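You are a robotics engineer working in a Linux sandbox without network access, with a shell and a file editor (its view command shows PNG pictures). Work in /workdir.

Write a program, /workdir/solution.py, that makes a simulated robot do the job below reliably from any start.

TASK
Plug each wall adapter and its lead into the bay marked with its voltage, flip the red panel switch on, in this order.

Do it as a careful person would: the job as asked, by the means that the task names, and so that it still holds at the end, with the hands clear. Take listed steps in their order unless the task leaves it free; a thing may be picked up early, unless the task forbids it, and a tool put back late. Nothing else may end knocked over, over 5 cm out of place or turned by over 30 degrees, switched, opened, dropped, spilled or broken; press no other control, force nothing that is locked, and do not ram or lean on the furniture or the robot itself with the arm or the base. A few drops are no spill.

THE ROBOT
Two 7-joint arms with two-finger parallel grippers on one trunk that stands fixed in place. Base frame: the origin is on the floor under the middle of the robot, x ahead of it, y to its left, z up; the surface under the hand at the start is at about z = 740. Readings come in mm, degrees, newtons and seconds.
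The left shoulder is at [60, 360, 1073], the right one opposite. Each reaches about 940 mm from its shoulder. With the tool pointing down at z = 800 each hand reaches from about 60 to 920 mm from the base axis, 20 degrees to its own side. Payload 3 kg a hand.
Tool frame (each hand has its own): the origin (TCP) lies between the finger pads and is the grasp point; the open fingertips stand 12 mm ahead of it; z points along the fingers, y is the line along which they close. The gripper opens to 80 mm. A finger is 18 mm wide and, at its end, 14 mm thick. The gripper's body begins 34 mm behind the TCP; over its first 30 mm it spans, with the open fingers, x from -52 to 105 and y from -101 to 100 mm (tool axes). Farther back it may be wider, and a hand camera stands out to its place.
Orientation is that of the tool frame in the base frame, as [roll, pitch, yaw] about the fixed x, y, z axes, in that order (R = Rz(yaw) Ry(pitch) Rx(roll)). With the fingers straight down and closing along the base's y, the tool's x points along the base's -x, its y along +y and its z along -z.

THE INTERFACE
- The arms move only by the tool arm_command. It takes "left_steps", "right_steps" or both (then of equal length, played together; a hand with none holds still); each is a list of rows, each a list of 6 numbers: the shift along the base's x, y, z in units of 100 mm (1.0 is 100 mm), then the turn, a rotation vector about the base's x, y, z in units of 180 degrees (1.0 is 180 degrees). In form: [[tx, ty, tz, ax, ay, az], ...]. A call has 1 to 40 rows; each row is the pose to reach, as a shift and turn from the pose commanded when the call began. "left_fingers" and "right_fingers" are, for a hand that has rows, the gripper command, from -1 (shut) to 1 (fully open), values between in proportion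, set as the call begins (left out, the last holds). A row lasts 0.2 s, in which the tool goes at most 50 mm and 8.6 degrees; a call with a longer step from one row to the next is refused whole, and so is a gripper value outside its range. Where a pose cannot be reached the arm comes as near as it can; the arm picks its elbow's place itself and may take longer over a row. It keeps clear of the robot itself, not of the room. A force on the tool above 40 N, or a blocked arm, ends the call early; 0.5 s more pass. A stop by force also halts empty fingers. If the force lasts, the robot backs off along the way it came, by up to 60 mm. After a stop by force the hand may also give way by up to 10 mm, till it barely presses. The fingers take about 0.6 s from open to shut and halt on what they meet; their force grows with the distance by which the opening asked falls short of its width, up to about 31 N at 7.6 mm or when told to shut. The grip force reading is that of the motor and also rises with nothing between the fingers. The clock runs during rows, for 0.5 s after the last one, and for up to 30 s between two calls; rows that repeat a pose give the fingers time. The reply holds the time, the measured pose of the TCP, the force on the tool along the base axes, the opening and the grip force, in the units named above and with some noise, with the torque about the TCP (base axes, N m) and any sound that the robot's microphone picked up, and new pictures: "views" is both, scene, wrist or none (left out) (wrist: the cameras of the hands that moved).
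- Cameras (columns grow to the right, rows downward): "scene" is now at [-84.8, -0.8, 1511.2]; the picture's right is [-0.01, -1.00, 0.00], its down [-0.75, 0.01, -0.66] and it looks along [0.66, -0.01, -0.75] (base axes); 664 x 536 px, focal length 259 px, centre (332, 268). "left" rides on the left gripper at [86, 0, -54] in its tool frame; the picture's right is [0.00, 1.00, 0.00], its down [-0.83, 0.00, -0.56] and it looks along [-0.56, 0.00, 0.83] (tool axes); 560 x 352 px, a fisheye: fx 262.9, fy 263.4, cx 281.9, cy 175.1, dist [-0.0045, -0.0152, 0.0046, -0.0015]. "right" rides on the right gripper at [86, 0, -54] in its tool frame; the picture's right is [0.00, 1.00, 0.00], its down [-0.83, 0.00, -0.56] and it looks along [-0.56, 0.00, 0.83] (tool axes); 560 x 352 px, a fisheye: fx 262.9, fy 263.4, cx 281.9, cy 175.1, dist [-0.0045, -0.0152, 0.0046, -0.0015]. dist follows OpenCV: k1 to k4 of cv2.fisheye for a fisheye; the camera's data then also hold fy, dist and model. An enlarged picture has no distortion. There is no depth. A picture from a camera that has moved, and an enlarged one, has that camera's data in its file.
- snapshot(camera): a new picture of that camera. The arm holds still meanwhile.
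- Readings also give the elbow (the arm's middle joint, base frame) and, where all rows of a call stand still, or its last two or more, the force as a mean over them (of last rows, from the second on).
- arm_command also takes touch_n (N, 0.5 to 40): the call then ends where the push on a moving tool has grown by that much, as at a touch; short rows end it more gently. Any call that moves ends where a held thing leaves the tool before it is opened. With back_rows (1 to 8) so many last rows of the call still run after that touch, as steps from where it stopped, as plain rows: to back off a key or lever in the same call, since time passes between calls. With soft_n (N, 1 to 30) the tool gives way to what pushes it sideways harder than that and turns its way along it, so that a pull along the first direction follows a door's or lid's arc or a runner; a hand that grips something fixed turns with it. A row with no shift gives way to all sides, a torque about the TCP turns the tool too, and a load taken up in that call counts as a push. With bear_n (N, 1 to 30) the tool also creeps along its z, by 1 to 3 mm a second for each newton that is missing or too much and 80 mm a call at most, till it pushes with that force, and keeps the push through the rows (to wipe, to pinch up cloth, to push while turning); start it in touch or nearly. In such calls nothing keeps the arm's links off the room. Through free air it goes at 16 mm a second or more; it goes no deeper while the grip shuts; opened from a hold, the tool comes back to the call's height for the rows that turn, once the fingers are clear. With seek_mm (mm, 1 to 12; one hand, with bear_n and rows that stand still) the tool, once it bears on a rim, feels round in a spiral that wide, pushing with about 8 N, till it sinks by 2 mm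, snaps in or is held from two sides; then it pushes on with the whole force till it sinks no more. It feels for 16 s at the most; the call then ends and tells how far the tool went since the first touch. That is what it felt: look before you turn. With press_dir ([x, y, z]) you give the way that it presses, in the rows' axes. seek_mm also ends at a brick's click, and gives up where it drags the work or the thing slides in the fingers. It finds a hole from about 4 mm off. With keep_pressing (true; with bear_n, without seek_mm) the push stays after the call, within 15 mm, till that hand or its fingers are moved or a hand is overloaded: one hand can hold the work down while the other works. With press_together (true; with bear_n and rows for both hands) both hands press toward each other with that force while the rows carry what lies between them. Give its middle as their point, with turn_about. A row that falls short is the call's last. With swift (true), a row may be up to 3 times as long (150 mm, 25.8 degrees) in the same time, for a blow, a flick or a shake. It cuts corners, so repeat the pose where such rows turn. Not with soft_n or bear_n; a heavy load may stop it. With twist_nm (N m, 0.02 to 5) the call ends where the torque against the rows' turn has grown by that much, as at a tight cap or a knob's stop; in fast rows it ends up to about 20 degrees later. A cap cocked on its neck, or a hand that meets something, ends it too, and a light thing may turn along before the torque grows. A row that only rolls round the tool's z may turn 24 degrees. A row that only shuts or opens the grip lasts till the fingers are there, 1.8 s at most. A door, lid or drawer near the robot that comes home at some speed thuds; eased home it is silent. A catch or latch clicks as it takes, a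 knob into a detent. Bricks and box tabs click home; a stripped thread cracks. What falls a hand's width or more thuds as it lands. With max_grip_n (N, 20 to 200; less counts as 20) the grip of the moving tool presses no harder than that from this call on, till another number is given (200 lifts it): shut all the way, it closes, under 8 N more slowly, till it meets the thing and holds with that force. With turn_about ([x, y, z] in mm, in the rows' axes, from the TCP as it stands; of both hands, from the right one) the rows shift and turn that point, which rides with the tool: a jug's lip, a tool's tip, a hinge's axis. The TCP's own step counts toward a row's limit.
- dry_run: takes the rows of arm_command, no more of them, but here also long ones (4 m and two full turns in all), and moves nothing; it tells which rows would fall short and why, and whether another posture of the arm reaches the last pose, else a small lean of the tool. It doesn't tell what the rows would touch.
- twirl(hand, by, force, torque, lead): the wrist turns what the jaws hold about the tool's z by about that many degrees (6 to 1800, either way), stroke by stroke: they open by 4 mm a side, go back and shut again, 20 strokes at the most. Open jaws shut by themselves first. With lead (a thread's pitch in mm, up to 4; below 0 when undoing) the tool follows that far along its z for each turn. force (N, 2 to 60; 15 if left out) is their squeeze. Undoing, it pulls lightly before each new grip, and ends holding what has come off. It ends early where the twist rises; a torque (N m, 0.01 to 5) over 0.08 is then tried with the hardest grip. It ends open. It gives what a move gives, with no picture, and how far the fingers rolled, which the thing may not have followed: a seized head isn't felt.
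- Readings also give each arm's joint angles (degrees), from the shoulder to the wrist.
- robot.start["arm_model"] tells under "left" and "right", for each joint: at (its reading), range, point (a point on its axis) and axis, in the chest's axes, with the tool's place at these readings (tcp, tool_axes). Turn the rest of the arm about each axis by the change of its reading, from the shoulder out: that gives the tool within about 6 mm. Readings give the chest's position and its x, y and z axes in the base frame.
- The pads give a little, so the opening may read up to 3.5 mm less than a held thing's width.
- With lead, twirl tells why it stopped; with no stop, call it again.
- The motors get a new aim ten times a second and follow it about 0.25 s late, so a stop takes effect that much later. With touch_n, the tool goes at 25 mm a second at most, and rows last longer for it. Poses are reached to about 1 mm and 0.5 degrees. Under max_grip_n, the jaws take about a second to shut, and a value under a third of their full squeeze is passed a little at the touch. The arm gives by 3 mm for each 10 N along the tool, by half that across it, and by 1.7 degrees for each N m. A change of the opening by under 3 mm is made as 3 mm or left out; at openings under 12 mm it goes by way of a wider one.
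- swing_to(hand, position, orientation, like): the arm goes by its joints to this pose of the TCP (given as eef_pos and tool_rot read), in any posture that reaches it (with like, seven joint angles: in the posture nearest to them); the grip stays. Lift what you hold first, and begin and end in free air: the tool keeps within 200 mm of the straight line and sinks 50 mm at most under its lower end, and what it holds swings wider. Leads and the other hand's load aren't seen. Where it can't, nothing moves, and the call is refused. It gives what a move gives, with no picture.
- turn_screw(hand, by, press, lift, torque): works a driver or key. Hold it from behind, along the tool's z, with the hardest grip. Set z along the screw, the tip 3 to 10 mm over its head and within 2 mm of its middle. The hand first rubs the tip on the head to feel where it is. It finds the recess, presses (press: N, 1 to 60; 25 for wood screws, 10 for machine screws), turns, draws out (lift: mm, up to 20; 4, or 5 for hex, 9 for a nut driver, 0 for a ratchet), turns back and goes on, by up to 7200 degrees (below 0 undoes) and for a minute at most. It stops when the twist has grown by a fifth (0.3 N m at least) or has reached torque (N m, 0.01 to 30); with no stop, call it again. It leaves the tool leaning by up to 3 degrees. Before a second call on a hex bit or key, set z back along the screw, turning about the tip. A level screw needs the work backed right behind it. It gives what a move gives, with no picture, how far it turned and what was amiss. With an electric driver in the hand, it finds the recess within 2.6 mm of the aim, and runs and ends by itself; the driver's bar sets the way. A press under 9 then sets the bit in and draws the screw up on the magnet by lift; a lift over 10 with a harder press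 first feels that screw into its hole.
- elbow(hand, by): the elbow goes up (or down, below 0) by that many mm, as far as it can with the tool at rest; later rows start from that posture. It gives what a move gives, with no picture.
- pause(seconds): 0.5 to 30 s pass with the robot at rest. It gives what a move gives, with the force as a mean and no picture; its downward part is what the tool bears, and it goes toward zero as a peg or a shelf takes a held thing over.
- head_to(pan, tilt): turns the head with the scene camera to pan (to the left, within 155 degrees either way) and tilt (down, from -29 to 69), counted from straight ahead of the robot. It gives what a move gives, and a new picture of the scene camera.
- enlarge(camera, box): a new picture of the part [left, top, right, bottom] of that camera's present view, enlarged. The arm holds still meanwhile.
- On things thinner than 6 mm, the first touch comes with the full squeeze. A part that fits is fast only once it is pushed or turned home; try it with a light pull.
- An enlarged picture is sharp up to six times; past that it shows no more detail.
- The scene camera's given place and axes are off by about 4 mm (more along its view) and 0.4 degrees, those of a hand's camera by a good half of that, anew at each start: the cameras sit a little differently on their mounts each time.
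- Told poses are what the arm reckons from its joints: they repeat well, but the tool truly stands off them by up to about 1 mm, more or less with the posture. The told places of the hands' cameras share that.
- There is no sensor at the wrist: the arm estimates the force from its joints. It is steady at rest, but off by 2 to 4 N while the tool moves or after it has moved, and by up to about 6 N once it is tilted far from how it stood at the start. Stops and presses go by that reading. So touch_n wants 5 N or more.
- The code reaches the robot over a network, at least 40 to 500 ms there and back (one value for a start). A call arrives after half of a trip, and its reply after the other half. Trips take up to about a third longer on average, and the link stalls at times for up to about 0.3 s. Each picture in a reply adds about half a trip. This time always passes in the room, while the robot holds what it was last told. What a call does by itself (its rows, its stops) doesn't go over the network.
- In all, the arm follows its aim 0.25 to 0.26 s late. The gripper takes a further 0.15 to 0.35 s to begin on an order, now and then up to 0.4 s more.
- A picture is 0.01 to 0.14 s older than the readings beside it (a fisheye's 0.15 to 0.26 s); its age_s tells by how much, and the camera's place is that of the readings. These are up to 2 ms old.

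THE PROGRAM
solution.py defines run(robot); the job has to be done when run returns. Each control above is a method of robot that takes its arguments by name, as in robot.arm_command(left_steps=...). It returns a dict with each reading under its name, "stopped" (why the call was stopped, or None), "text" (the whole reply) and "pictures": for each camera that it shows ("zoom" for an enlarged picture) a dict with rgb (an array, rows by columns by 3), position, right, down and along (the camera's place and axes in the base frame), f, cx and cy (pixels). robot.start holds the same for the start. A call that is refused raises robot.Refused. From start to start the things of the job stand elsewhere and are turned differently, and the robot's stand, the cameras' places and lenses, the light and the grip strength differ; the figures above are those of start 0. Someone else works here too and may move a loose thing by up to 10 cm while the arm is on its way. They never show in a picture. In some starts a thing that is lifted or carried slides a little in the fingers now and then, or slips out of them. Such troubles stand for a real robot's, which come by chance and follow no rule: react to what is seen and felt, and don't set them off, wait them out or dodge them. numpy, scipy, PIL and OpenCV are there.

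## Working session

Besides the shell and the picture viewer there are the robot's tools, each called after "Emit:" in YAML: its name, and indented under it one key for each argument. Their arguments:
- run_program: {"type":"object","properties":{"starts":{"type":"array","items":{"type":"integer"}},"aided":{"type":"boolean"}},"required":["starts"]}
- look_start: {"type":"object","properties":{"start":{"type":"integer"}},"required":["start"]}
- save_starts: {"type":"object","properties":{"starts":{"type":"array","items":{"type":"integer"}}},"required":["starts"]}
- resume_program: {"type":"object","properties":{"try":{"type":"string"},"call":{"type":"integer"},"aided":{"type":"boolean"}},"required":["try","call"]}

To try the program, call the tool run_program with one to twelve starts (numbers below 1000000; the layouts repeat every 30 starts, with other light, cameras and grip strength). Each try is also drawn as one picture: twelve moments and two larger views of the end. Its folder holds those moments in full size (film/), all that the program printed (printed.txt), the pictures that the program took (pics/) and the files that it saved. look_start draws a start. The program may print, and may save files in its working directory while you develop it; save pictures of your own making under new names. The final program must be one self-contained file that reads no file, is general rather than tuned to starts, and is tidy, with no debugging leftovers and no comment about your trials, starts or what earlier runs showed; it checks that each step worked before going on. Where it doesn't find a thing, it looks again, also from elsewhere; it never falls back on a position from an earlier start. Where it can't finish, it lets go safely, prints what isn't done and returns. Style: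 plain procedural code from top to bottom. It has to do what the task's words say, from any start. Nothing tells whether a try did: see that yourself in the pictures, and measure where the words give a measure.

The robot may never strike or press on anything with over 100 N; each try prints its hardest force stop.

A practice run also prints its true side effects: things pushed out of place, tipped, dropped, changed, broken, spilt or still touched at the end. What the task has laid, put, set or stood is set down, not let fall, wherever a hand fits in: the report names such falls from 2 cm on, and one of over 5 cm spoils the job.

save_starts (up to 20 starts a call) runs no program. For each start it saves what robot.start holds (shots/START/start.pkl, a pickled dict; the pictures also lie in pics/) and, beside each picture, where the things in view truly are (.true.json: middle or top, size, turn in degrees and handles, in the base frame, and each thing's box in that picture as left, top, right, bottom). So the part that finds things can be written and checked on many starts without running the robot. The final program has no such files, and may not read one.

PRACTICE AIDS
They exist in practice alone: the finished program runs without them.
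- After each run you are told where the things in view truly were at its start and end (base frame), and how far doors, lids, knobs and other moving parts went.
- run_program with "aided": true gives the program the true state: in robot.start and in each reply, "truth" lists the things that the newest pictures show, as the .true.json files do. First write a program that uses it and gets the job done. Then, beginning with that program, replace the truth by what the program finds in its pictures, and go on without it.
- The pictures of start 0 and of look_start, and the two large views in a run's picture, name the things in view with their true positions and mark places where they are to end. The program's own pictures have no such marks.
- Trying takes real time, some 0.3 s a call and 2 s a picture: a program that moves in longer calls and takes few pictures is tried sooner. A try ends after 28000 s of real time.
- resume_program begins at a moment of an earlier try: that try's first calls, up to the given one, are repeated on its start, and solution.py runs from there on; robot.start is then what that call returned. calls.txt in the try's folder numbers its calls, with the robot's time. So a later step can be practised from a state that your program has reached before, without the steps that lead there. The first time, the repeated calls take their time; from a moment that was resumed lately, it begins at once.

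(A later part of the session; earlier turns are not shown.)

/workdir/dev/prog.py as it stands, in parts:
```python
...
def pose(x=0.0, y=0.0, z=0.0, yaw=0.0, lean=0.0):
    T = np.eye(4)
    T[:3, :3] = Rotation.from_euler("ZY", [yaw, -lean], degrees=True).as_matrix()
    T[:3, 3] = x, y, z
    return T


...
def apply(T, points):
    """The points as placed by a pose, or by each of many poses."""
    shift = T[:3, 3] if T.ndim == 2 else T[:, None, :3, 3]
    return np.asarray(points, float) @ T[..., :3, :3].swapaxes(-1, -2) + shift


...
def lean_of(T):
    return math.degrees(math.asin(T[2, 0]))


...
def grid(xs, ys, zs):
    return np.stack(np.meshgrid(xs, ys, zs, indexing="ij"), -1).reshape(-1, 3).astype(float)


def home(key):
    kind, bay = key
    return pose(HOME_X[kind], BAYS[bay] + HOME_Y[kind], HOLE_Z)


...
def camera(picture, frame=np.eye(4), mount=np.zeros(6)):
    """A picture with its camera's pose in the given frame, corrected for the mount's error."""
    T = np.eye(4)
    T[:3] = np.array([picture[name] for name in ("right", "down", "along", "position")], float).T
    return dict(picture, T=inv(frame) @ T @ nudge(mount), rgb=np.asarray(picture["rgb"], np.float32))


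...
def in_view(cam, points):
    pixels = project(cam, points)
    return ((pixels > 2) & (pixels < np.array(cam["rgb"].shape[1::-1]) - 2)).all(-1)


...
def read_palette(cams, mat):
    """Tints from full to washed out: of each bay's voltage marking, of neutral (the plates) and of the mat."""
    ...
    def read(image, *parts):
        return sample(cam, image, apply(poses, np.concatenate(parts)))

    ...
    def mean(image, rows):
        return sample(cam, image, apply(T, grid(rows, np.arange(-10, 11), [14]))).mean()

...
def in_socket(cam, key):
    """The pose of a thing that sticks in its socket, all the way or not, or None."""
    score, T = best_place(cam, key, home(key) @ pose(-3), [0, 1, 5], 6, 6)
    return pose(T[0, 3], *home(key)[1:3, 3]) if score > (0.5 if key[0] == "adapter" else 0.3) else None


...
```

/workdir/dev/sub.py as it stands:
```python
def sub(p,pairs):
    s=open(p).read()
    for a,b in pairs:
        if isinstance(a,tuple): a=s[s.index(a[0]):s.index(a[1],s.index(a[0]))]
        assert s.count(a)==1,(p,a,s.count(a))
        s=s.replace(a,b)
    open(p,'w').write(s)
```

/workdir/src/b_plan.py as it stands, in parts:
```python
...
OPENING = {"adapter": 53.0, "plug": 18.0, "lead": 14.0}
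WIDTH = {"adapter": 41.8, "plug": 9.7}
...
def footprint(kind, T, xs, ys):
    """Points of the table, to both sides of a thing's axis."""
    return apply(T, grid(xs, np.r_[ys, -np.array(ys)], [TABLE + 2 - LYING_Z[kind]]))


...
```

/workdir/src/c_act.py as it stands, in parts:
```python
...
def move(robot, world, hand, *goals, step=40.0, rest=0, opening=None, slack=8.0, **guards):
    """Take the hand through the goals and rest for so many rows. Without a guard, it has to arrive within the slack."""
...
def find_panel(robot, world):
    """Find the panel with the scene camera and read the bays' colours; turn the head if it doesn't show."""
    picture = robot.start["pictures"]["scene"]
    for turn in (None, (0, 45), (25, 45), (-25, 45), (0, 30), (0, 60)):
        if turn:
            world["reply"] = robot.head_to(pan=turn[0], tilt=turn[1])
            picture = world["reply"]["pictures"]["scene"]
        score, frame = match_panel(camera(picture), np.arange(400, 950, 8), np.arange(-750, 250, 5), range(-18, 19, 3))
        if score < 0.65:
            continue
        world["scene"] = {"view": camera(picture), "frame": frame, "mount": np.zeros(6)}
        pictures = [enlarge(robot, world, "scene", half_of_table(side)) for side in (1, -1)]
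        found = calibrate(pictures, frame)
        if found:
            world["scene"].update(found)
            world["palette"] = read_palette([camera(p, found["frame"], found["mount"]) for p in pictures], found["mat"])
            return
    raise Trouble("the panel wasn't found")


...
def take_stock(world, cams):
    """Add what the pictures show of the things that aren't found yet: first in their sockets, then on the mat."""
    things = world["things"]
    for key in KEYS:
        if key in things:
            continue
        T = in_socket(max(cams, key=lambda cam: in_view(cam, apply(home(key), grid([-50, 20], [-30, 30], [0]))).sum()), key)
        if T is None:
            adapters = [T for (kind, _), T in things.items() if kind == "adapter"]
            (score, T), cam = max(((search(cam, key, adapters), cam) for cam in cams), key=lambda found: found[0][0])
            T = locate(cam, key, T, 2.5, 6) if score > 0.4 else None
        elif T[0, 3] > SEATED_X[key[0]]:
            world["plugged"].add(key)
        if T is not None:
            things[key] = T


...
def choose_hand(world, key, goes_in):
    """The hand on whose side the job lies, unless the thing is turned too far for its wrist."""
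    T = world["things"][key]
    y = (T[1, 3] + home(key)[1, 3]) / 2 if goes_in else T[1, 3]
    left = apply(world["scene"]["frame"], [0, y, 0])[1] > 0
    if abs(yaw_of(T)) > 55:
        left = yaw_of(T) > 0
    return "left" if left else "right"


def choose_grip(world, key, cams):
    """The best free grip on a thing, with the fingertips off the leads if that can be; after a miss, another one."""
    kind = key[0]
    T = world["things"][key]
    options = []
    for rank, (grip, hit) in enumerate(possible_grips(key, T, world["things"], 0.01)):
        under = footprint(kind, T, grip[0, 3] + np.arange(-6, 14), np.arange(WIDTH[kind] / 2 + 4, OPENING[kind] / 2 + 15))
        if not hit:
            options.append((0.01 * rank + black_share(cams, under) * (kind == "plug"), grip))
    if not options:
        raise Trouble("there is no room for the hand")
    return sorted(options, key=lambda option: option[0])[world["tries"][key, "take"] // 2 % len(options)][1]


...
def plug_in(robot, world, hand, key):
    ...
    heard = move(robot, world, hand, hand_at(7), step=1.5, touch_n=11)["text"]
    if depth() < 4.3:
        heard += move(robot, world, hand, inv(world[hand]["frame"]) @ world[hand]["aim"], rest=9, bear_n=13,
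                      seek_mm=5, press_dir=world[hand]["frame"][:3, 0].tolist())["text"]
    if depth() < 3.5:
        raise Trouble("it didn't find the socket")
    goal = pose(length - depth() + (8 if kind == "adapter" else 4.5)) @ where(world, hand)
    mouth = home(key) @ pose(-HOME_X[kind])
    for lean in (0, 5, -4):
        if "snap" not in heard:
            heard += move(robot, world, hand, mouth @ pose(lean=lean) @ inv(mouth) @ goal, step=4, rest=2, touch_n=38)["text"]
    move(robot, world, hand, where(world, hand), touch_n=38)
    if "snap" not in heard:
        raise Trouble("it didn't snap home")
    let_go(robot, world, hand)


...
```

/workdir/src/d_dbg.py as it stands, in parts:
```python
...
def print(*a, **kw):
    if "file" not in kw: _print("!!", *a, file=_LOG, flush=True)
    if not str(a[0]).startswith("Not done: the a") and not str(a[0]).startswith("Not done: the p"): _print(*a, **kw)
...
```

```bash
cd /workdir && cat src/a_see.py
```

```text
"""Plug each wall adapter and its lead into the bay of its voltage, then flip the red switch on.

Everything is planned in the panel's frame: x points into its face (0 on the face), y to the
left (0 at the switch), z is the height over the floor. Poses are 4 x 4 matrices, in mm.
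A thing's own x points along its pins. A hand's own x points to its camera and its fingers
along -z. Bays are numbered from the switch, and a thing is known by its key:
(kind, number of the bay whose marking it bears).
"""
import collections
import itertools
import math

import cv2
import numpy as np
from numpy.linalg import inv, norm
from scipy.optimize import least_squares, minimize
from scipy.spatial.transform import Rotation

TABLE = 740.0
HANDS = ("left", "right")

# The panel
BAYS = 94.0 + 112.0 * np.arange(5)
HOLE_Z = TABLE + 40.0
HOLES = np.array([[0.0, bay + y, HOLE_Z] for bay in BAYS for y in (28.5, 9.5, -33.0)])
PIVOT_Z = TABLE + 62.0

# The things, measured from their middles
KEYS = [(kind, bay) for kind in ("adapter", "plug") for bay in range(len(BAYS))]
LYING_Z = {"adapter": TABLE + 14.0, "plug": TABLE + 5.6, "lead": TABLE + 1.6}
TIP = {"adapter": 49.5, "plug": 22.5}
HOME_X = {"adapter": -30.5, "plug": -13.0}
HOME_Y = {"adapter": 19.0, "plug": -33.0}

# Classes of pixels: 0 to 4 are the colours of the bays' markings
BLACK, MAT = 5, 6


# ---------------------------------------------------------------- geometry

def pose(x=0.0, y=0.0, z=0.0, yaw=0.0, lean=0.0):
    T = np.eye(4)
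    T[:3, :3] = Rotation.from_euler("ZY", [yaw, -lean], degrees=True).as_matrix()
    T[:3, 3] = x, y, z
    return T


def nudge(v):
    """The pose of a shift (mm) and a rotation vector (degrees), or many such."""
    v = np.array(v, float)
    T = np.zeros(v.shape[:-1] + (4, 4))
    T[..., :3, :3] = Rotation.from_rotvec(v[..., 3:], degrees=True).as_matrix()
    T[..., :3, 3] = v[..., :3]
    T[..., 3, 3] = 1
    return T


def nudges(ways, *values):
    """Every combination of the values for three of the six ways to move."""
    v = np.zeros((math.prod(map(len, values)), 6))
    v[:, ways] = grid(*values)
    return v


def apply(T, points):
    """The points as placed by a pose, or by each of many poses."""
    shift = T[:3, 3] if T.ndim == 2 else T[:, None, :3, 3]
    return np.asarray(points, float) @ T[..., :3, :3].swapaxes(-1, -2) + shift


def yaw_of(T):
    return math.degrees(math.atan2(-T[0, 1], T[1, 1]))


def lean_of(T):
    return math.degrees(math.asin(T[2, 0]))


def apart(A, B):
    """Distance and angle between two poses."""
    return norm(A[:3, 3] - B[:3, 3]), math.degrees(Rotation.from_matrix(A[:3, :3] @ B[:3, :3].T).magnitude())


def grid(xs, ys, zs):
    return np.stack(np.meshgrid(xs, ys, zs, indexing="ij"), -1).reshape(-1, 3).astype(float)


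def home(key):
    kind, bay = key
    return pose(HOME_X[kind], BAYS[bay] + HOME_Y[kind], HOLE_Z)


# ---------------------------------------------------------------- cameras

def camera(picture, frame=np.eye(4), mount=np.zeros(6)):
    """A picture with its camera's pose in the given frame, corrected for the mount's error."""
    T = np.eye(4)
    T[:3] = np.array([picture[name] for name in ("right", "down", "along", "position")], float).T
    return dict(picture, T=inv(frame) @ T @ nudge(mount), rgb=np.asarray(picture["rgb"], np.float32))


def project(cam, points):
    x, y, z = np.moveaxis((points - cam["T"][:3, 3]) @ cam["T"][:3, :3], -1, 0)
    if cam.get("model") == "fisheye":
        r = np.hypot(x, y) + 1e-9
        t = np.minimum(np.arctan2(r, z), 1.5)
        scale = t * np.polyval([*cam["dist"][::-1], 1.0], t * t) / r
    else:
        scale = 1.0 / np.maximum(z, 1e-3)
    return np.stack([cam["cx"] + cam["f"] * x * scale, cam["cy"] + cam.get("fy", cam["f"]) * y * scale], -1)


def in_view(cam, points):
    pixels = project(cam, points)
    return ((pixels > 2) & (pixels < np.array(cam["rgb"].shape[1::-1]) - 2)).all(-1)


def sample(cam, image, points):
    """The image's values where the points show (0 outside of it)."""
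    pixels = np.clip(project(cam, points) - 0.5, -9, 9999).astype(np.float32).reshape(-1, 1, 2)
    parts = [cv2.remap(image, pixels[i:i + 30000], None, cv2.INTER_LINEAR) for i in range(0, len(pixels), 30000)]
    return np.concatenate(parts).reshape(points.shape[:-1] + image.shape[2:])


def median_colour(cams, points):
    return np.median(np.concatenate([sample(c, c["rgb"], points)[in_view(c, points)] for c in cams]), 0) + 10


# ---------------------------------------------------------------- finding the panel

def match_panel(cam, xs, ys, yaws):
    """The score and the pose, among those given, at which the bay plates and their dark frame fit best."""
    bright = grid([0], (BAYS[:, None] + [-46, -15, 46]).ravel(), TABLE + np.array([18, 52, 76]))
    gaps = grid([0], np.r_[BAYS + 56, 36, 22, -25], TABLE + np.array([18, 35, 52, 76, 100]))
    rims = grid([0], (BAYS[:, None] + [-30, 30]).ravel(), TABLE + np.array([7, 120]))
    points = np.r_[bright, gaps, rims]
    wanted = np.arange(len(points)) < len(bright)
    light = np.log(cam["rgb"].max(2) + 20)
    best = (-1.0, np.eye(4))
    for yaw in yaws:
        poses = nudge(nudges([0, 1, 5], xs, ys, [yaw]))
        values = sample(cam, light, apply(poses, points))
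        seen = values > 2.9
        count = seen.sum(1, keepdims=True) + 1e-6
        a = seen * (values - (values * seen).sum(1, keepdims=True) / count)
        b = seen * (wanted - (wanted * seen).sum(1, keepdims=True) / count)
        score = (a * b).sum(1) / np.sqrt(((a * a).sum(1) + 1) * (b * b).sum(1) + 1e-6)
        score *= count[:, 0] > 0.7 * count.max()
        best = max(best, (score.max(), poses[score.argmax()]), key=lambda found: found[0])
    return best


def find_holes(cam):
    """The socket holes that show near their expected places, each with the pixel of its middle."""
    found = []
    steps = np.arange(-40, 41) * 0.25
    patch = grid([0], steps, steps)
    for hole in HOLES:
        sight = hole - cam["T"][:3, 3]
        if not in_view(cam, hole + patch).all() or sight[0] < 0.4 * norm(sight):
            continue
        grey = sample(cam, cam["rgb"], hole + patch).mean(1)
        spots = cv2.GaussianBlur(grey.reshape(81, 81), (0, 0), 5).ravel()
        middle = patch[np.where(np.abs(patch).max(1) < 5.5, spots, 999).argmin()]
        for _ in range(3):
            near = norm(patch - middle, axis=1) < 4.8
            low, high = np.percentile(grey[near], [5, 85])
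            weight = near * np.clip((0.8 * high + 0.2 * low - grey) / (0.6 * (high - low) + 1e-3), 0, 1) + 1e-9
            middle = weight @ patch / weight.sum()
        if low < 0.6 * high and 4.5 < math.sqrt(weight.sum() / math.pi) / 2 < 7.5:
            found.append((hole, project(cam, hole + middle)))
    return found


def calibrate(pictures, frame):
    """Fit the panel's frame and the camera's mount error to the holes. None if too few holes fit."""
    near = np.arange(-24, 25, 1.5)
    cams = [camera(p, frame @ match_panel(camera(p, frame), near, near, [0])[1]) for p in pictures]
    told = [camera(p, frame) for p in pictures]

    def corrected(v):
        return [dict(cam, T=inv(pose(v[0], v[1], 0, v[2])) @ cam["T"] @ nudge(v[3:])) for cam in told]

    def errors(v):
        parts = [v[3:6] / [2, 2, 3.5], v[6:] / 0.25]
        for cam, found in zip(corrected(v), sightings):
            holes, pixels = map(np.array, zip(*found))
            mm_per_pixel = norm(holes - cam["T"][:3, 3], axis=1, keepdims=True) / cam["f"]
            parts.append(((project(cam, holes) - pixels) * mm_per_pixel / 0.3).ravel())
        return np.concatenate(parts)

    v = np.zeros(9)
    for loss in ("soft_l1", "cauchy"):
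        sightings = [find_holes(cam) for cam in cams]
        if min(map(len, sightings)) < 4:
            return None
        v = least_squares(errors, v, loss=loss).x
        cams = corrected(v)
    if np.mean(np.abs(errors(v)[6:]) < 2.5) < 0.85:
        return None
    mat = median_colour(cams, grid(np.arange(-250, -10, 6), np.arange(0, 600, 6), [TABLE]))
    return {"frame": frame @ pose(v[0], v[1], 0, v[2]), "mount": v[3:], "mat": mat}


# ---------------------------------------------------------------- finding the things

def tint(rgb, mat):
    """Colour without brightness, as against the mat's: this takes out a camera's colour cast."""
    ratio = rgb / mat
    return ratio / ratio.mean(-1, keepdims=True)


def read_palette(cams, mat):
    """Tints from full to washed out: of each bay's voltage marking, of neutral (the plates) and of the mat."""
    marks = [grid([0], bay + np.arange(-48, 49, 2), TABLE + np.arange(83, 114, 2)) for bay in BAYS]
    plates = grid([0], (BAYS[:, None] + [-46, -15, 46]).ravel(), TABLE + np.arange(18, 76, 2))
    neutral = tint(median_colour(cams, plates), mat)
    colours = np.array([tint(median_colour(cams, mark), mat) for mark in marks])
    return np.array([[*(neutral + full * (colours - neutral)), neutral, np.ones(3)]
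                     for full in (1.0, 0.75, 0.55, 0.4)], np.float32)


def classify(cam, mat, palette):
    """Give each pixel its brightness over the mat near it, and how far it is of each colour, black or mat."""
    rgb = cv2.GaussianBlur(cam["rgb"], (0, 0), 0.7) + 10
    tints = tint(rgb, mat).astype(np.float32)[..., None, :]
    cost = np.min([((tints - shades) ** 2).sum(-1) for shades in palette], 0) / 0.09 ** 2
    level = np.log((rgb / mat).max(2)).astype(np.float32)
    on_mat = (cost[..., MAT] < 1.0).astype(np.float32)
    usual = np.median(level[on_mat > 0]) if on_mat.any() else 0.0
    wide = (int(0.3 * cam["f"]) | 1,) * 2
    level -= (cv2.blur(on_mat * level, wide) + 0.03 * usual) / (cv2.blur(on_mat, wide) + 0.03)
    colourless = norm(palette[0, :BLACK] - palette[0, BLACK], axis=1) < 0.2
    cost[..., :BLACK] += (np.minimum(level[..., None] - np.where(colourless, 0.6, 0.25), 0) / 0.2) ** 2
    cost[..., BLACK] += (np.maximum(level + 0.05, 0) / 0.15) ** 2
    cost[..., BLACK] *= np.clip(1.4 + level, 0.1, 1)
    cost[..., MAT] += (np.maximum(np.abs(level) - 0.35, 0) / 0.2) ** 2
    weight = np.exp(-0.5 * (cost - cost.min(-1, keepdims=True))).astype(np.float32)
    classes = np.ascontiguousarray(np.moveaxis(weight / weight.sum(-1, keepdims=True), -1, 0))
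    return dict(cam, level=level, classes=classes)


def likeness(cam, key, poses):
    """How much the picture looks like this thing at each of the poses, from 0 to 1."""
    kind, bay = key
    colour, black = cam["classes"][bay], cam["classes"][BLACK]

    def read(image, *parts):
        return sample(cam, image, apply(poses, np.concatenate(parts)))

    def border(out):
        return (grid(np.arange(-28, 23, 6), [-17 - out, 17 + out], [14]),
                grid([24 + out, -32 - out], np.arange(-14, 15, 4), [14]))

    if kind == "adapter":
        label = read(colour, *border(-2), grid([19, 0, -3, -11], [-10, 0, 10], [14])).mean(-1)
        step = read(cam["level"], *border(-1.7)) - read(cam["level"], *border(1.7))
        return label * (0.2 + 0.8 * np.clip(step / 0.5, 0, 1).mean(-1))
    band = read(colour, grid([3.5, 5.5, 7.5], [-3.5, 0, 3.5], [3])).mean(-1)
    body = read(black, grid([-2, -6, -10], [-3, 0, 3], [2]), grid([-14, -17, -20], [0], [1])).mean(-1)
    flanks = grid(np.arange(-20, 13, 4), [-9, 9], [0])
    return band * body * (1 - 0.6 * read(black, flanks).mean(-1)) * (1 - 0.4 * read(colour, flanks).mean(-1))


def best_place(cam, key, T, ways, reach, turn):
    """The likeliest pose within `reach` mm and `turn` degrees of T, by two shifts and a turn, and its likeness."""
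    while True:
        shifts = np.linspace(-reach, reach, 9 if reach < 15 else 15)
        v = nudges(ways, shifts, shifts, np.linspace(-turn, turn, max(3, int(turn / 8)) * 2 + 1))
        poses = T @ nudge(v)
        score = likeness(cam, key, poses)
        best = (score - 1e-3 * norm(v[:, :3], axis=1) - 2e-4 * norm(v[:, 3:], axis=1)).argmax()
        T = poses[best]
        if reach < 3:
            return score[best], T
        reach, turn = reach / 3, min(turn / 2, 10)


def outline(kind, eye):
    """Points on a thing's sharp edges as seen from `eye` (in its own frame), and their outward normals."""
    if kind == "adapter":
        sides = [(grid(np.arange(-30, 23, 2), [s * 16.9], [14]), [0, s, 0]) for s in (-1, 1)]
        ends = [(grid([-4 + s * 28.1], np.arange(-14, 15, 2), [14]), [s, 0, 0]) for s in (-1, 1)]
        parts, roll = sides + ends, np.eye(4)
    else:
        arc = np.radians(np.arange(-55, 56, 10))
        ring = np.stack([0 * arc, np.sin(arc), np.cos(arc)], 1)
        parts = [(ring * (5.2 if s * eye[0] > 0 else 5.8) + [5.5 + 4 * s, 0, 0], [s, 0, 0]) for s in (-1, 1)]
        for s in (-1, 1):
            parts += [(grid(np.arange(3, 8.1, 0.5), [s * 5.8], [0]), [0, s, 0]),
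                      (grid(np.arange(-11, 0), [s * 5.15], [0]), [0, s, 0]),
                      (np.array([[x, s * (4.4 + 0.1 * x), 0] for x in range(-21, -13)]), [0, s, 0])]
        roll = nudge([0, 0, 0, math.degrees(math.atan2(-eye[1], eye[2])), 0, 0])
    points = np.concatenate([p for p, _ in parts])
    normals = np.concatenate([np.tile(n, (len(p), 1)) for p, n in parts])
    return apply(roll, points), apply(roll, normals)


def fit_edges(cam, key, T, leeway, hidden=-99.0):
    """Move T till the thing's edges lie on the picture's; `leeway` is how far each of the six ways may go.

    Behind x = `hidden`, the fingers cover a plug's flanks.
    """
    kind, bay = key
    free = np.nonzero(leeway)[0]
    v = np.zeros(6)
    for span in (2.0, 1.6, 1.3, 1.3):
        now = T @ nudge(v)
        eye = apply(inv(now), cam["T"][:3, 3])
        points, normals = outline(kind, eye)
        across = apply(now, points[:, None] + normals[:, None] * np.linspace(-span, span, 14)[:, None])
        profile = sample(cam, cam["rgb"], across)
        outside = profile[:, -2:].mean(1)
        contrast = profile[:, :2].mean(1) - outside
        share = np.einsum("nsc,nc->ns", profile - outside[:, None], contrast) / ((contrast ** 2).sum(1) + 1)[:, None]
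        offset = (np.clip(share, 0, 1).mean(1) - 0.5) * 2 * span * 14 / 13
        black, colour = (sample(cam, cam["classes"][c], across[:, [0, -1]]) for c in (BLACK, bay))
        own = np.where(points[:, :1] < 1, black, colour) if kind == "plug" else colour
        good = (own[:, 0] > 0.4) & (norm(contrast, axis=1) > 12) & in_view(cam, across).all(1)
        if kind == "plug":
            good &= (own[:, 1] < 0.5) & ((points[:, 0] > hidden) | (np.abs(points[:, 1]) < 3.6))
        else:
            good &= contrast.sum(1) > 0
        if good.sum() < (8 if hidden > 0 else 16):
            return None
        points, normals = points[good], normals[good]
        edge = points + normals * offset[good, None]
        along = np.cross(normals, eye - points if kind == "plug" else [0, 0, 1])
        pixels = project(cam, apply(now, edge))
        tangent = project(cam, apply(now, edge + along / norm(along, axis=1, keepdims=True))) - pixels
        normal = tangent[:, ::-1] * [1, -1] / (tangent ** 2).sum(1, keepdims=True)

        def errors(moves):
            v[free] = moves
            misfit = ((project(cam, apply(T @ nudge(v), points)) - pixels) * normal).sum(1)
            return np.r_[misfit / 0.15, moves / np.array(leeway)[free]]

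        v[free] = least_squares(errors, v[free], loss="soft_l1", max_nfev=12).x
    return T @ nudge(v)


def faces_forward(cam, key, T):
    """Tell an adapter's front from its back by the label's small print and its bar code."""
    def mean(image, rows):
        return sample(cam, image, apply(T, grid(rows, np.arange(-10, 11), [14]))).mean()

    grey, colour = np.log(cam["rgb"].mean(2) + 10), cam["classes"][key[1]]
    return mean(grey, [-1.2]) - mean(grey, [-6.8]) + 0.3 * (mean(colour, [8, 12, 16]) - mean(colour, [-16, -20, -24])) > 0


def locate(cam, key, T, reach, turn):
    """The level pose of a thing that is expected near T, or None if it isn't seen there."""
    score, T = best_place(cam, key, T, [0, 1, 5], reach, turn)
    T = fit_edges(cam, key, T, [3, 3, 0, 0, 0, 6]) if score > 0.35 else None
    if T is not None and key[0] == "adapter" and not faces_forward(cam, key, T):
        return T @ pose(-8, yaw=180)
    return T


def search(cam, key, adapters):
    """Look over the whole mat for a lying thing, leaving out the labels of the adapters already found."""
    kind, bay = key
    xs, ys = np.arange(-400, -5, 2), np.arange(-130, 720, 2)
    spots = grid(xs, ys, [LYING_Z[kind] + (14 if kind == "adapter" else 3)])
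    plan = sample(cam, cam["classes"][bay], spots)
    eye = cam["T"][:3, 3]
    for T in adapters:
        on_top = eye + (spots - eye) * (T[2, 3] + 14 - eye[2]) / (spots[:, 2:] - eye[2])
        plan[(np.abs(apply(inv(T), on_top)[:, :2] - [-4, 0]) < [33, 21]).all(1)] = 0
    plan = plan.reshape(len(xs), len(ys))
    size = 6 if kind == "adapter" else 1.5
    blobs = cv2.GaussianBlur(plan, (0, 0), size) - cv2.GaussianBlur(plan, (0, 0), 3 * size)
    peaks = np.flatnonzero((blobs == cv2.dilate(blobs, np.ones((9, 9)))) & (blobs > 0.1))
    best = (0.0, None)
    for i in peaks[np.argsort(-blobs.ravel()[peaks])][:5 if kind == "adapter" else 12]:
        seed = pose(*spots[i, :2], LYING_Z[kind])
        score, T = best_place(cam, key, seed, [0, 1, 5], 12 if kind == "adapter" else 7, 180)
        around = apply(T, grid(*[np.linspace(-1.2, 1.2, 12) * TIP[kind]] * 2, [0]))
        score *= min(1.0, sample(cam, cam["classes"][MAT], around).mean() / 0.35)
        best = max(best, (score, T), key=lambda found: found[0])
    return best


def in_socket(cam, key):
    """The pose of a thing that sticks in its socket, all the way or not, or None."""
    score, T = best_place(cam, key, home(key) @ pose(-3), [0, 1, 5], 6, 6)
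    return pose(T[0, 3], *home(key)[1:3, 3]) if score > (0.5 if key[0] == "adapter" else 0.3) else None


def between_fingers(cam, key, T):
    """Locate a thing that is gripped near T. The fingers set a plug straight, and hide a part of it."""
    if key[0] == "adapter":
        return locate(cam, key, T, 6, 8)
    score, T = best_place(cam, key, T, [0, 1, 5], 8, 0)
    x, y, _ = apply(inv(T), cam["hand"][:3, 3])
    return fit_edges(cam, key, T @ pose(y=y), [3, 1, 0, 0, 0, 0], x + 11) if score > 0.35 else None


def tip_plug(cam, T):
    """A plug that lay on a lead sits tipped in the fingers: tip T about its shoulder till its tail fits the picture."""
    points = grid(np.arange(-30, -9, 0.5), np.arange(-4, 4.1, 0.4), [0])
    half_width = np.interp(points[:, 0], [-24.5, -23.5, -14.5, -13], [1.6, 2.2, 3.2, 5.15])
    inside = np.clip(half_width - np.abs(points[:, 1]), -0.25, 0.25)
    leans = lean_of(inv(T) @ cam["hand"]) - np.arange(19, 48)
    poses = np.array([T @ pose(11, lean=lean) @ pose(-11) for lean in leans])
    score = np.corrcoef(inside, sample(cam, cam["classes"][BLACK], apply(poses, points)))[0, 1:]
    return poses[(score - 0.003 * np.abs(leans)).argmax()] if score.max() > 0.68 else T


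def edge_field(cam, blur):
    """Which way the picture's edges run at each pixel; faint ones count less."""
    grey = cv2.GaussianBlur(np.log(cam["rgb"].max(2) + 25), (0, 0), blur)
    slope = np.dstack(np.gradient(grey)) * blur
    return slope / (norm(slope, axis=2, keepdims=True) + 0.04)


def follow_label(before, first, after, T):
    """A held adapter's pose near T at which its label shows as it did at `first` before, and the misfit."""
    label = grid(np.arange(-34, 27, 0.6), np.arange(-19, 19, 0.6), [14])
    pixel = norm(T[:3, 3] - after["T"][:3, 3]) / after["f"]
    v = None
    for blur in (1.0, 0.5, 0.2):
        was = sample(before, edge_field(before, blur / pixel), apply(first, label))
        strong = np.argsort(-norm(was, axis=1))[:3000:10 if v is None else 2]
        field = edge_field(after, blur / pixel)

        def misfit(moves):
            now = sample(after, field, apply(T @ nudge(np.insert(moves, [1, 2, 3], 0, -1)), label[strong]))
            return ((now - was[strong]) ** 2).sum(-1).mean(-1)

        if v is None:
            tries = grid(np.arange(-12, 13), np.arange(-10, 11, 2.5), np.arange(-24, 25, 4))
            v = tries[misfit(tries).argmin()]
        simplex = v + np.r_[np.zeros((1, 3)), np.diag([1, 2, 4]) * blur]
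        v = minimize(misfit, v, method="Nelder-Mead", options={"initial_simplex": simplex, "xatol": 0.03}).x
    return T @ nudge(np.insert(v, [1, 2, 3], 0)), misfit(v)
```

```bash
cd /workdir && cat src/b_plan.py; cat src/d_dbg.py; cat dev/sub.py
```

```text
def trace_lead(cam, tail):
    """Follow a lead from a thing's tail: poses along it that point back, how far along and how clear each is."""
    step, bends = 5.0, np.radians(np.arange(-12, 13, 3))
    paths = np.array([[[*tail[:2, 3], math.radians(yaw_of(tail)), 0.0]]])
    totals = np.zeros(1)
    for _ in range(40):
        paths, bend = np.repeat(paths, len(bends), 0), np.tile(bends, len(paths))
        heading = paths[:, -1, 2] + bend
        c, s = np.cos(heading), np.sin(heading)
        spot = np.stack([paths[:, -1, 0] - step * c, paths[:, -1, 1] - step * s, 0 * c + LYING_Z["lead"]], 1)
        left, middle, right = (sample(cam, cam["level"], spot + off * np.stack([-s, c, 0 * c], 1)) for off in (3.5, 0, -3.5))
        clear = np.clip((np.minimum(left, right) - middle) / 0.5, 0, 1)
        totals = np.repeat(totals, len(bends)) + clear + 0.3 * (middle < -0.4) - 4 * bend ** 2
        paths = np.concatenate([paths, np.c_[spot[:, :2], heading, clear][:, None]], 1)
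        order = np.argsort(-totals)
        _, first = np.unique(np.round(paths[order, -1, :3] * [2, 2, 15]), axis=0, return_index=True)
        keep = order[np.sort(first)[:150]]
        paths, totals = paths[keep], totals[keep]
    return [(pose(x, y, LYING_Z["lead"], math.degrees(heading)), i * step, clear)
            for i, (x, y, heading, clear) in enumerate(paths[0])]


# ---------------------------------------------------------------- planning

# Grips, best first: how far behind the thing's middle the TCP goes, and how far the hand leans
GRIPS = {"adapter": [(back, lean) for lean in (30, 38, 46) for back in (10, 17, 3, 23)],
         "plug": [(back, lean) for lean in (25, 33, 41) for back in (5.5, 8, 4)],
         "lead": [(0, 0), (4, 12), (5, 25)]}
OPENING = {"adapter": 53.0, "plug": 18.0, "lead": 14.0}
WIDTH = {"adapter": 41.8, "plug": 9.7}
TIPS_Z = {"adapter": TABLE + 3.5, "plug": TABLE + 1.1, "lead": TABLE + 0.9}
LANE_X = -150.0

# The bays are served from both ends inward. Things that wait keep this far from the present bay's holes,
# and a plug lies this far to the right of its adapter.
ORDER = (0, 1, 4, 3, 2)
ROOM = {"adapter": 56.0, "plug": 49.0}
PAIR = 53.0
# Drawing a thing by its lead is a last resort: it counts as so many steps
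PULL_STEPS = {"adapter": 4.5, "plug": 3.5}

# What stands fixed, as boxes (x from, x to, y from, y to, top): panel, switch, the things beside the mat
FIXED = [(0, 250, -40, 610, TABLE + 124), (-38, 0, -7, 7, TABLE + 70),
         (-600, 300, -900, -156, TABLE + 70), (-600, 300, 757, 1500, TABLE + 32)]
# The things as such boxes, in their own frames
SHAPE = {"adapter": [(-35, 30, -19, 19, 14), (-49, 49, -11, 11, 4)], "plug": [(-22, 22, -6, 6, 6)]}


def hand_points(opening):
    """Points on the underside of a hand: fingers, body and camera."""
    def pair(ys):
        return np.r_[opening / 2 + np.array(ys), -opening / 2 - np.array(ys)]

    across = np.arange(-100, 101, 8)
    return np.concatenate([
        grid([-9, 0, 9], pair([0, 7, 14]), [-12, -3, 6]), grid([-10, 0, 10], pair([0, 10, 20]), [14]),
        grid([-10, 0, 10], pair([0, 13, 25]), [21]), grid([-22, -11, 0, 11, 22], across, [34]),
        grid([-27, 27], across, [45]), grid([-32, 32], across, [60, 80, 100]),
        grid([-52, -40], [-18, 0, 18], [47, 65, 83]),
        *(grid([x], [-14, 0, 14], [z]) for x, z in ((97, 49), (85, 55), (74, 61), (104, 60), (111, 70), (50, 78)))])


HAND_POINTS = {kind: hand_points(opening) for kind, opening in OPENING.items()}
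BODY_POINTS = {"plug": grid(np.arange(-22, 23, 4), [-6, 6], [-5.5]),
               "adapter": np.r_[grid(np.linspace(-36, 30, 12), np.linspace(-21, 21, 7), [-14]),
                                grid([-49, -42, 40, 49], [-12, 0, 12], [-4])]}


def gap(points, boxes):
    """The least distance from the points to boxes that reach down to the table."""
    boxes = np.array(boxes, float)[:, None]
    x = np.maximum(boxes[..., 0] - points[:, 0], points[:, 0] - boxes[..., 1])
    y = np.maximum(boxes[..., 2] - points[:, 1], points[:, 1] - boxes[..., 3])
    return norm(np.maximum([x, y, points[:, 2] - boxes[..., 4]], 0), axis=0).min()


def is_lying(T):
    return T[2, 3] < HOLE_Z - 10


def near(points, things, margin):
    """The keys of the things that the points come within the margin of."""
    return {key for key, T in things.items() if gap(apply(inv(T), points), SHAPE[key[0]]) < margin}


def touched(points, things, but, margin):
    """The keys of the lying things that the points come too near to, with "fixed" for all that can't give way."""
    lying = {key: T for key, T in things.items() if key != but and is_lying(T)}
    seated = {key: T for key, T in things.items() if key != but and not is_lying(T)}
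    blocked = gap(points, FIXED) < 3 or near(points, seated, max(margin, 4))
    return near(points, lying, margin) | ({"fixed"} if blocked else set())


def grip_of(kind, back, lean):
    """The hand's pose in the frame of the thing that it holds."""
    drop = 12 * math.cos(math.radians(lean)) + 9 * math.sin(math.radians(lean))
    return pose(-back, 0, TIPS_Z[kind] + drop - LYING_Z[kind], 0, lean)


def possible_grips(key, T, things, margin=0.5):
    """The grips on a thing at T that nothing fixed prevents, each with the lying things that are in its way."""
    for choice in GRIPS[key[0]]:
        grip = grip_of(key[0], *choice)
        hit = touched(apply(T @ grip, HAND_POINTS[key[0]]), things, key, margin)
        if "fixed" not in hit:
            yield grip, hit


def easiest_grip(key, things):
    return min(possible_grips(key, things[key], things), key=lambda option: len(option[1]), default=(None, None))


def waiting_range(world, key):
    """The ys between which a thing may lie while the present bay is served.

    The present lead must not come to lie over it, and must not cross itself.
    """
    kind, bay = key
    jack, mains = (home((part, world["bay"]))[1, 3] for part in ("plug", "adapter"))
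    if bay == world["bay"]:
        return -math.inf, mains - PAIR if kind == "plug" else math.inf
    present, its = ([T[1, 3] for (_, other), T in world["things"].items() if other == b] for b in (world["bay"], bay))
    if np.mean(its) > np.mean(present):
        return max(mains + ROOM["plug"], *present) + PAIR * (kind == "adapter"), math.inf
    return -math.inf, min(jack - ROOM["adapter"], *present) - PAIR * (kind == "plug")


def hemmed_in(key, T, bay, turn):
    """Whether the hand may find no grip on a thing at T, give or take this turn, once this bay is full."""
    kind = key[0]
    seated = {other: home(other) for other in (("adapter", bay), ("plug", bay)) if other != key}
    for yaw in (-turn, 0, turn):
        hands = (T @ pose(yaw=yaw) @ grip_of(kind, *choice) for choice in GRIPS[kind])
        if all(near(apply(hand, HAND_POINTS[kind]), seated, 8) for hand in hands):
            return True
    return False


def in_the_way(world, key):
    """The lying things that have to move before this one goes into its socket, in the order in which to take them."""
    kind, bay = key
    things = world["things"]
    lying = {other: T for other, T in things.items() if other != key and is_lying(T)}
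    first = set()
    for T in (home(key), home(key) @ pose(-TIP[kind] - HOME_X[kind] - 6)):
        first |= near(apply(T, BODY_POINTS[kind]), lying, 5)
        first |= near(apply(T @ grip_of(kind, *GRIPS[kind][0]), HAND_POINTS[kind]), lying, 0.5)
    for other, T in lying.items() if kind == "adapter" else ():
        low, high = waiting_range(world, other)
        if not low - 8 < T[1, 3] < high + 8 or hemmed_in(other, T, bay, 12):
            first.add(other)
    return sorted(first, key=lambda other: (other[1] == bay, -abs(things[other][1, 3] - things[key][1, 3])))


def first_step(key, world, chain=()):
    """How many steps it takes to get this thing moving, and the first one: a thing, to "take" or to "pull".

    Each time that a step was tried since the last thing went in counts as a step more.
    """
    grip, hit = easiest_grip(key, world["things"])
    options = []
    if grip is not None and not hit:
        options.append((1 + world["tries"][key, "take"], key, "take"))
    for other in (hit or set()) - set(chain):
        steps, first, how = first_step(other, world, chain + (key,))
        options.append((steps + len(hit), first, how))
    if is_lying(world["things"][key]):
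        options.append((PULL_STEPS[key[0]] + world["tries"][key, "pull"], key, "pull"))
    return min(options, default=(math.inf, key, "take"))


def next_job(world):
    """The thing to handle next, how, and whether it goes into its socket (else it makes way). None if there is none."""
    for bay in ORDER:
        key = next((key for key in (("adapter", bay), ("plug", bay)) if key not in world["plugged"]), None)
        if key in world["things"]:
            world["bay"] = bay
            for other in [*in_the_way(world, key), key]:
                steps, first, how = first_step(other, world)
                if steps < (7 if other == key else 5):
                    return first, how, how == "take" and first == other == key
    return None


def black_share(cams, points):
    """The share of these points of the table that lie under leads or other things."""
    cam = max(cams, key=lambda cam: in_view(cam, points).sum())
    return sample(cam, cam["classes"][BLACK], points).mean()


def footprint(kind, T, xs, ys):
    """Points of the table, to both sides of a thing's axis."""
    return apply(T, grid(xs, np.r_[ys, -np.array(ys)], [TABLE + 2 - LYING_Z[kind]]))


def nearest_x(world, grip):
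    """How near to the robot a hand that leans like this can work: on the mat, and before its elbow folds up."""
    return max(340 + 200 * grip[2, 0] - world["scene"]["frame"][0, 3], -280)


def free_spot(world, key, grip):
    """A place on the mat where the thing is in nobody's way and can be taken again."""
    kind, bay = key
    others = {other: T for other, T in world["things"].items() if other != key}
    hands = [np.zeros((1, 3))]
    for other, T in others.items():
        its_grip = easiest_grip(other, others)[0] if is_lying(T) else None
        if its_grip is not None:
            hands.append(apply(T @ its_grip, HAND_POINTS[other[0]]))
    hands = np.concatenate(hands)
    spots = grid(LANE_X + np.arange(-50, 31, 10), np.arange(-50, 665, 3), [LYING_Z[kind]])
    allowed = waiting_range(world, key)
    xs, ys, _ = spots.T
    # A plug that is pushed far back folds its lead, but one that waits far from its bay needs room to swing round
    wanted_x = LANE_X + 30 * (kind == "plug") * (np.abs(ys - BAYS[bay]) < 100)
    cost = (np.abs(xs - wanted_x) + np.maximum(nearest_x(world, grip) - xs, 0)
            + np.abs(ys - np.clip(world["things"][key][1, 3], *allowed)) + 6 * np.abs(ys - np.clip(ys, *allowed)))
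    options = []
    for i in np.argsort(cost):
        T = pose(*spots[i])
        if (touched(apply(T, BODY_POINTS[kind]), others, key, 15) or near(hands, {key: T}, 3)
                or touched(apply(T @ grip, HAND_POINTS[kind]), others, key, 3)
                or hemmed_in(key, T, world["bay"], 45 if kind == "plug" else 15)):
            continue
        under = footprint(kind, T, np.arange(-TIP[kind], TIP[kind], 3), np.arange(1, OPENING[kind] / 2 + 16, 2))
        options.append((cost[i] + 150 * black_share(world["survey"], under), T))
        if len(options) == 60:
            break
    return min(options, key=lambda option: option[0])[1] if options else None


# ---- development logging (not part of the final program)
import pickle, time, traceback
_LOG = open("log.txt", "w")
_W = {}
_INJECT = 0.0
_LIMIT = 1100
_NAMES = ['19', '15', '12', '9', '5']
def _k(key): return key[0][0].upper() + _NAMES[key[1]] if isinstance(key, tuple) else key
def _p(T):
    if T is None: return "None"
    e = Rotation.from_matrix(T[:3, :3]).as_euler("ZYX", degrees=True)
    return "(%.1f %.1f %.1f y%.1f l%.1f r%.1f)" % (*T[:3, 3], e[0], -e[1], e[2])
def _log(*a):
    print(*a, file=_LOG, flush=True)
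class _Robot:
    def __init__(self, r):
        self._r = r; self.start = r.start; self.Refused = r.Refused; self.n = 0
    def __getattr__(self, name):
        f = getattr(self._r, name)
        def call(**kw):
            self.n += 1
            try:
                rep = f(**kw)
            except self.Refused as e:
                _log(self.n, name, "REFUSED", e); raise
            extra = [l for l in rep.get("text", "").split("\n") if l and not l.startswith(("left", "right", "time", "chest", "head", "picture", "stops so far"))]
            extra = [l.replace("the force on the tool changed by as much as was asked; the commanded pose now lies on the row's line, as far along as the tool got", "TOUCH") for l in extra]
            hand = kw.get("hand") or ("left" if "left_steps" in kw else "right" if "right_steps" in kw else _W.get("hand"))
            _W["hand"] = hand
            if hand and hand + "_eef_pos" in rep and hand in _W["w"]:
                T = inv(_W["w"][hand]["frame"]) @ told_pose({"reply": rep}, hand)
                _W["t"] = rep["time_s"]
                _log(" ", self.n, "t%.0f" % rep["time_s"], name[:3], hand[0], _p(T), "F", rep[hand + "_ft_force"], "w", rep[hand + "_width"], "q", [int(q) for q in rep[hand + "_joint angles"]], {k: v for k, v in kw.items() if "steps" not in k and k != "hand"} or "", extra or "")
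            else:
                _log(" ", self.n, name, {k: v for k, v in kw.items() if "steps" not in k}, extra if name == "dry_run" else "")
            if "truth" in rep: _W["truth"] = rep["truth"]
            return rep
        return call
def _wrap(name, after):
    f = globals()[name]
    def g(*a, **kw):
        r = f(*a, **kw)
        after(r, *a)
        return r
    globals()[name] = g
def _save(world):
    _W.setdefault("states", []).append((_W["robot"].n, {k: (v.copy() if isinstance(v, dict) else set(v) if isinstance(v, set) else v) for k, v in world.items() if k not in ("survey", "reply", "left", "right", "scene", "gripped")}))
    pickle.dump({"states": _W["states"], "cal": {n: {k: (dict(v, rgb=v["rgb"].astype(np.uint8)) if k == "view" else v) for k, v in world[n].items()} for n in ("left", "right", "scene")}}, open("states.pkl", "wb"))
def _sv(r, robot, world):
    _log("SURVEY", " ".join("%s%s(%.1f %.1f %.0f)" % (_k(k), "*" if k in world["plugged"] else "^" if T[2, 3] > 770 else "", T[0, 3], T[1, 3] - (home(k)[1, 3] if T[2, 3] > 770 else 0), yaw_of(T)) for k, T in world["things"].items()), "MISSING " + str([_k(k) for k in KEYS if k not in world["things"]]) if len(world["things"]) < 10 else "")
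    _save(world)
_wrap("survey", _sv)
_wrap("next_job", lambda r, world: _log("JOB", r and (_k(r[0]), r[1:]), "for", _NAMES[world["bay"]] if r else ""))
_wrap("calibrate", lambda r, *a: _log("CAL", r and (_p(r["frame"]), np.round(r["mount"], 2))))
_WORDS = ["nineteen", "fifteen", "twelve", "nine", "five"]
def _true(world, hand, key):
    tr = _W.get("truth") or []
    for t in (tr.get("things", []) if isinstance(tr, dict) else tr):
        if t["name"] == _WORDS[key[1]] + " volt " + ("wall adapter" if key[0] == "adapter" else "barrel plug"):
            return "true %s yaw %s tilt %s" % (np.round(apply(inv(world[hand]["frame"]), t["centre"]), 1), t.get("yaw"), t.get("tilt"))
    return ""
_look = look
def look(robot, world, name, points):
    cam = _W["cam"] = _look(robot, world, name, points)
    return cam
_wrap("take", lambda r, robot, world, hand, key: _log("TAKEN", _k(key), _p(world["gripped"][1]), "grip", _p(inv(world["held"])), "was", _p(world["things"][key]), _true(world, hand, key)))
def _hold(r, robot, world, hand, key):
    _log("HOLD", _k(key), _p(_W["cam"]["hand"] @ world["held"]), "grip", _p(inv(world["held"])), _true(world, hand, key))
    if _INJECT and _rng.random() < _INJECT:
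        e = _rng.uniform(0, 6.28); e = 2.5 * np.cos(e), 2.5 * np.sin(e)
        world["held"] = world["held"] @ pose(0, *e); _log("INJECT", np.round(e, 1))
_wrap("check_hold", _hold)
_rng = np.random.default_rng()
_move = move
def move(robot, world, hand, *goals, **kw):
    try:
        return _move(robot, world, hand, *goals, **kw)
    finally:
        _log("      off", np.round(where(world, hand)[:3, 3] - goals[-1][:3, 3], 1), "%.1f" % apart(where(world, hand), goals[-1])[1], "rest", kw.get("rest", 0))
_next_job = next_job
def next_job(world):
    if _W.get("t", 0) > _LIMIT:
        _log("LIMIT"); print("LIMIT; plugged", len(world["plugged"])); return None
    return _next_job(world)
_wrap("switch_is_on", lambda r, *a: _log("SWITCH", r))
_wrap("free_spot", lambda r, *a: _log("SPOT", _p(r)))
_find_panel = find_panel
def find_panel(robot, world):
    _W["w"] = world
    return _find_panel(robot, world)
_print = print
def print(*a, **kw):
    if "file" not in kw: _print("!!", *a, file=_LOG, flush=True)
    if not str(a[0]).startswith("Not done: the a") and not str(a[0]).startswith("Not done: the p"): _print(*a, **kw)
_run = run
def run(robot):
    _W["robot"] = _Robot(robot)
    try:
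        _run(_W["robot"])
    except Exception:
        print(traceback.format_exc())
def sub(p,pairs):
    s=open(p).read()
    for a,b in pairs:
        if isinstance(a,tuple): a=s[s.index(a[0]):s.index(a[1],s.index(a[0]))]
        assert s.count(a)==1,(p,a,s.count(a))
        s=s.replace(a,b)
    open(p,'w').write(s)
```

```bash
cd /workdir && cp -r src src_v5 && cat > dev/e1.py <<'EOF'
import sys; sys.path.insert(0,'dev')
from sub import sub
sub('src/a_see.py', [
('''HOME_Y = {"adapter": 19.0, "plug": -33.0}
''','''HOME_Y = {"adapter": 19.0, "plug": -33.0}
# With less lean than this, the camera of a hand that plugs in meets the panel's top
LEAST_LEAN = 19
'''),
('''np.arange(19, 48)''','''np.arange(LEAST_LEAN, 48)'''),
('''    grey, colour = np.log(cam["rgb"].mean(2) + 10), cam["classes"][key[1]]
    return mean(grey, [-1.2]) - mean(grey, [-6.8]) + 0.3 * (mean(colour, [8, 12, 16]) - mean(colour, [-16, -20, -24])) > 0
''','''    grey, colour = np.log(cam["rgb"].mean(2) + 10), cam["classes"][key[1]]
    by_bar_code = mean(grey, [-1.2]) - mean(grey, [-6.8])
    by_print = mean(colour, [8, 12, 16]) - mean(colour, [-16, -20, -24])
    return by_bar_code + 0.3 * by_print > 0
'''),
])
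sub('src/b_plan.py', [
('''        left, middle, right = (sample(cam, cam["level"], spot + off * np.stack([-s, c, 0 * c], 1)) for off in (3.5, 0, -3.5))
''','''        aside = 3.5 * np.stack([-s, c, 0 * c], 1)
        left, middle, right = (sample(cam, cam["level"], points) for points in (spot + aside, spot, spot - aside))
'''),
])
sub('src/c_act.py', [
('''            world["palette"] = read_palette([camera(p, found["frame"], found["mount"]) for p in pictures], found["mat"])
''','''            cams = [camera(picture, found["frame"], found["mount"]) for picture in pictures]
            world["palette"] = read_palette(cams, found["mat"])
'''),
('''        T = in_socket(max(cams, key=lambda cam: in_view(cam, apply(home(key), grid([-50, 20], [-30, 30], [0]))).sum()), key)
''','''        T = in_socket(best_view(cams, apply(home(key), grid([-50, 20], [-30, 30], [0]))), key)
'''),
('''        under = footprint(kind, T, grip[0, 3] + np.arange(-6, 14), np.arange(WIDTH[kind] / 2 + 4, OPENING[kind] / 2 + 15))
''','''        under = footprint(kind, T, grip[0, 3] + np.arange(-6, 14), flanks)
'''),
('''    T = world["things"][key]
    options = []
    for rank,''','''    T = world["things"][key]
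    flanks = np.arange(WIDTH[kind] / 2 + 4, OPENING[kind] / 2 + 15)
    options = []
    for rank,'''),
('''    for lean in (0, 5, -4):
        if "snap" not in heard:
            heard += move(robot, world, hand, mouth @ pose(lean=lean) @ inv(mouth) @ goal, step=4, rest=2, touch_n=38)["text"]
''','''    for lean in (0, 5, max(LEAST_LEAN - lean_of(goal), -4)):
        if "snap" not in heard:
            rocked = mouth @ pose(lean=lean) @ inv(mouth) @ goal
            heard += move(robot, world, hand, rocked, step=4, rest=2, touch_n=38)["text"]
'''),
])
sub('src/b_plan.py', [
('''    cam = max(cams, key=lambda cam: in_view(cam, points).sum())
    return sample''','''    cam = best_view(cams, points)
    return sample'''),
])
sub('src/a_see.py', [
('''def sample(cam, image, points):''','''def best_view(cams, points):
    return max(cams, key=lambda cam: in_view(cam, points).sum())


def sample(cam, image, points):'''),
])
EOF
python3 dev/e1.py && ./mk.sh && awk 'length>120 {print FILENAME": "FNR": "length}' dev/prog.py; python3 -m pyflakes dev/prog.py 2>&1 | head; grep -n "" dev/prog.py | wc -l
```

```text
python3.13: No module named pyflakes
1190
```

```bash
cd /workdir && python3 - <<'EOF'
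import ast,collections
src=open('dev/prog.py').read()
t=ast.parse(src)
loads=collections.Counter(n.id for n in ast.walk(t) if isinstance(n,ast.Name) and isinstance(n.ctx,ast.Load))
for n in t.body:
    if isinstance(n,(ast.FunctionDef,ast.ClassDef)) and not loads[n.name]: print('unused',n.name)
    if isinstance(n,ast.Assign):
        for m in ast.walk(n.targets[0]):
            if isinstance(m,ast.Name) and not loads[m.id]: print('unused',m.id)
    if isinstance(n,(ast.Import,ast.ImportFrom)):
        for a in n.names:
            if not loads[a.asname or a.name]: print('unused',a.name)
    if isinstance(n,ast.FunctionDef):
        l={m.id for m in ast.walk(n) if isinstance(m,ast.Name) and isinstance(m.ctx,ast.Load)}
        s={m.id for m in ast.walk(n) if isinstance(m,ast.Name) and isinstance(m.ctx,ast.Store)}|{a.arg for a in n.args.args}
        if s-l-{'_'}: print(n.name, s-l-{'_'})
EOF
```

```text
unused run
```

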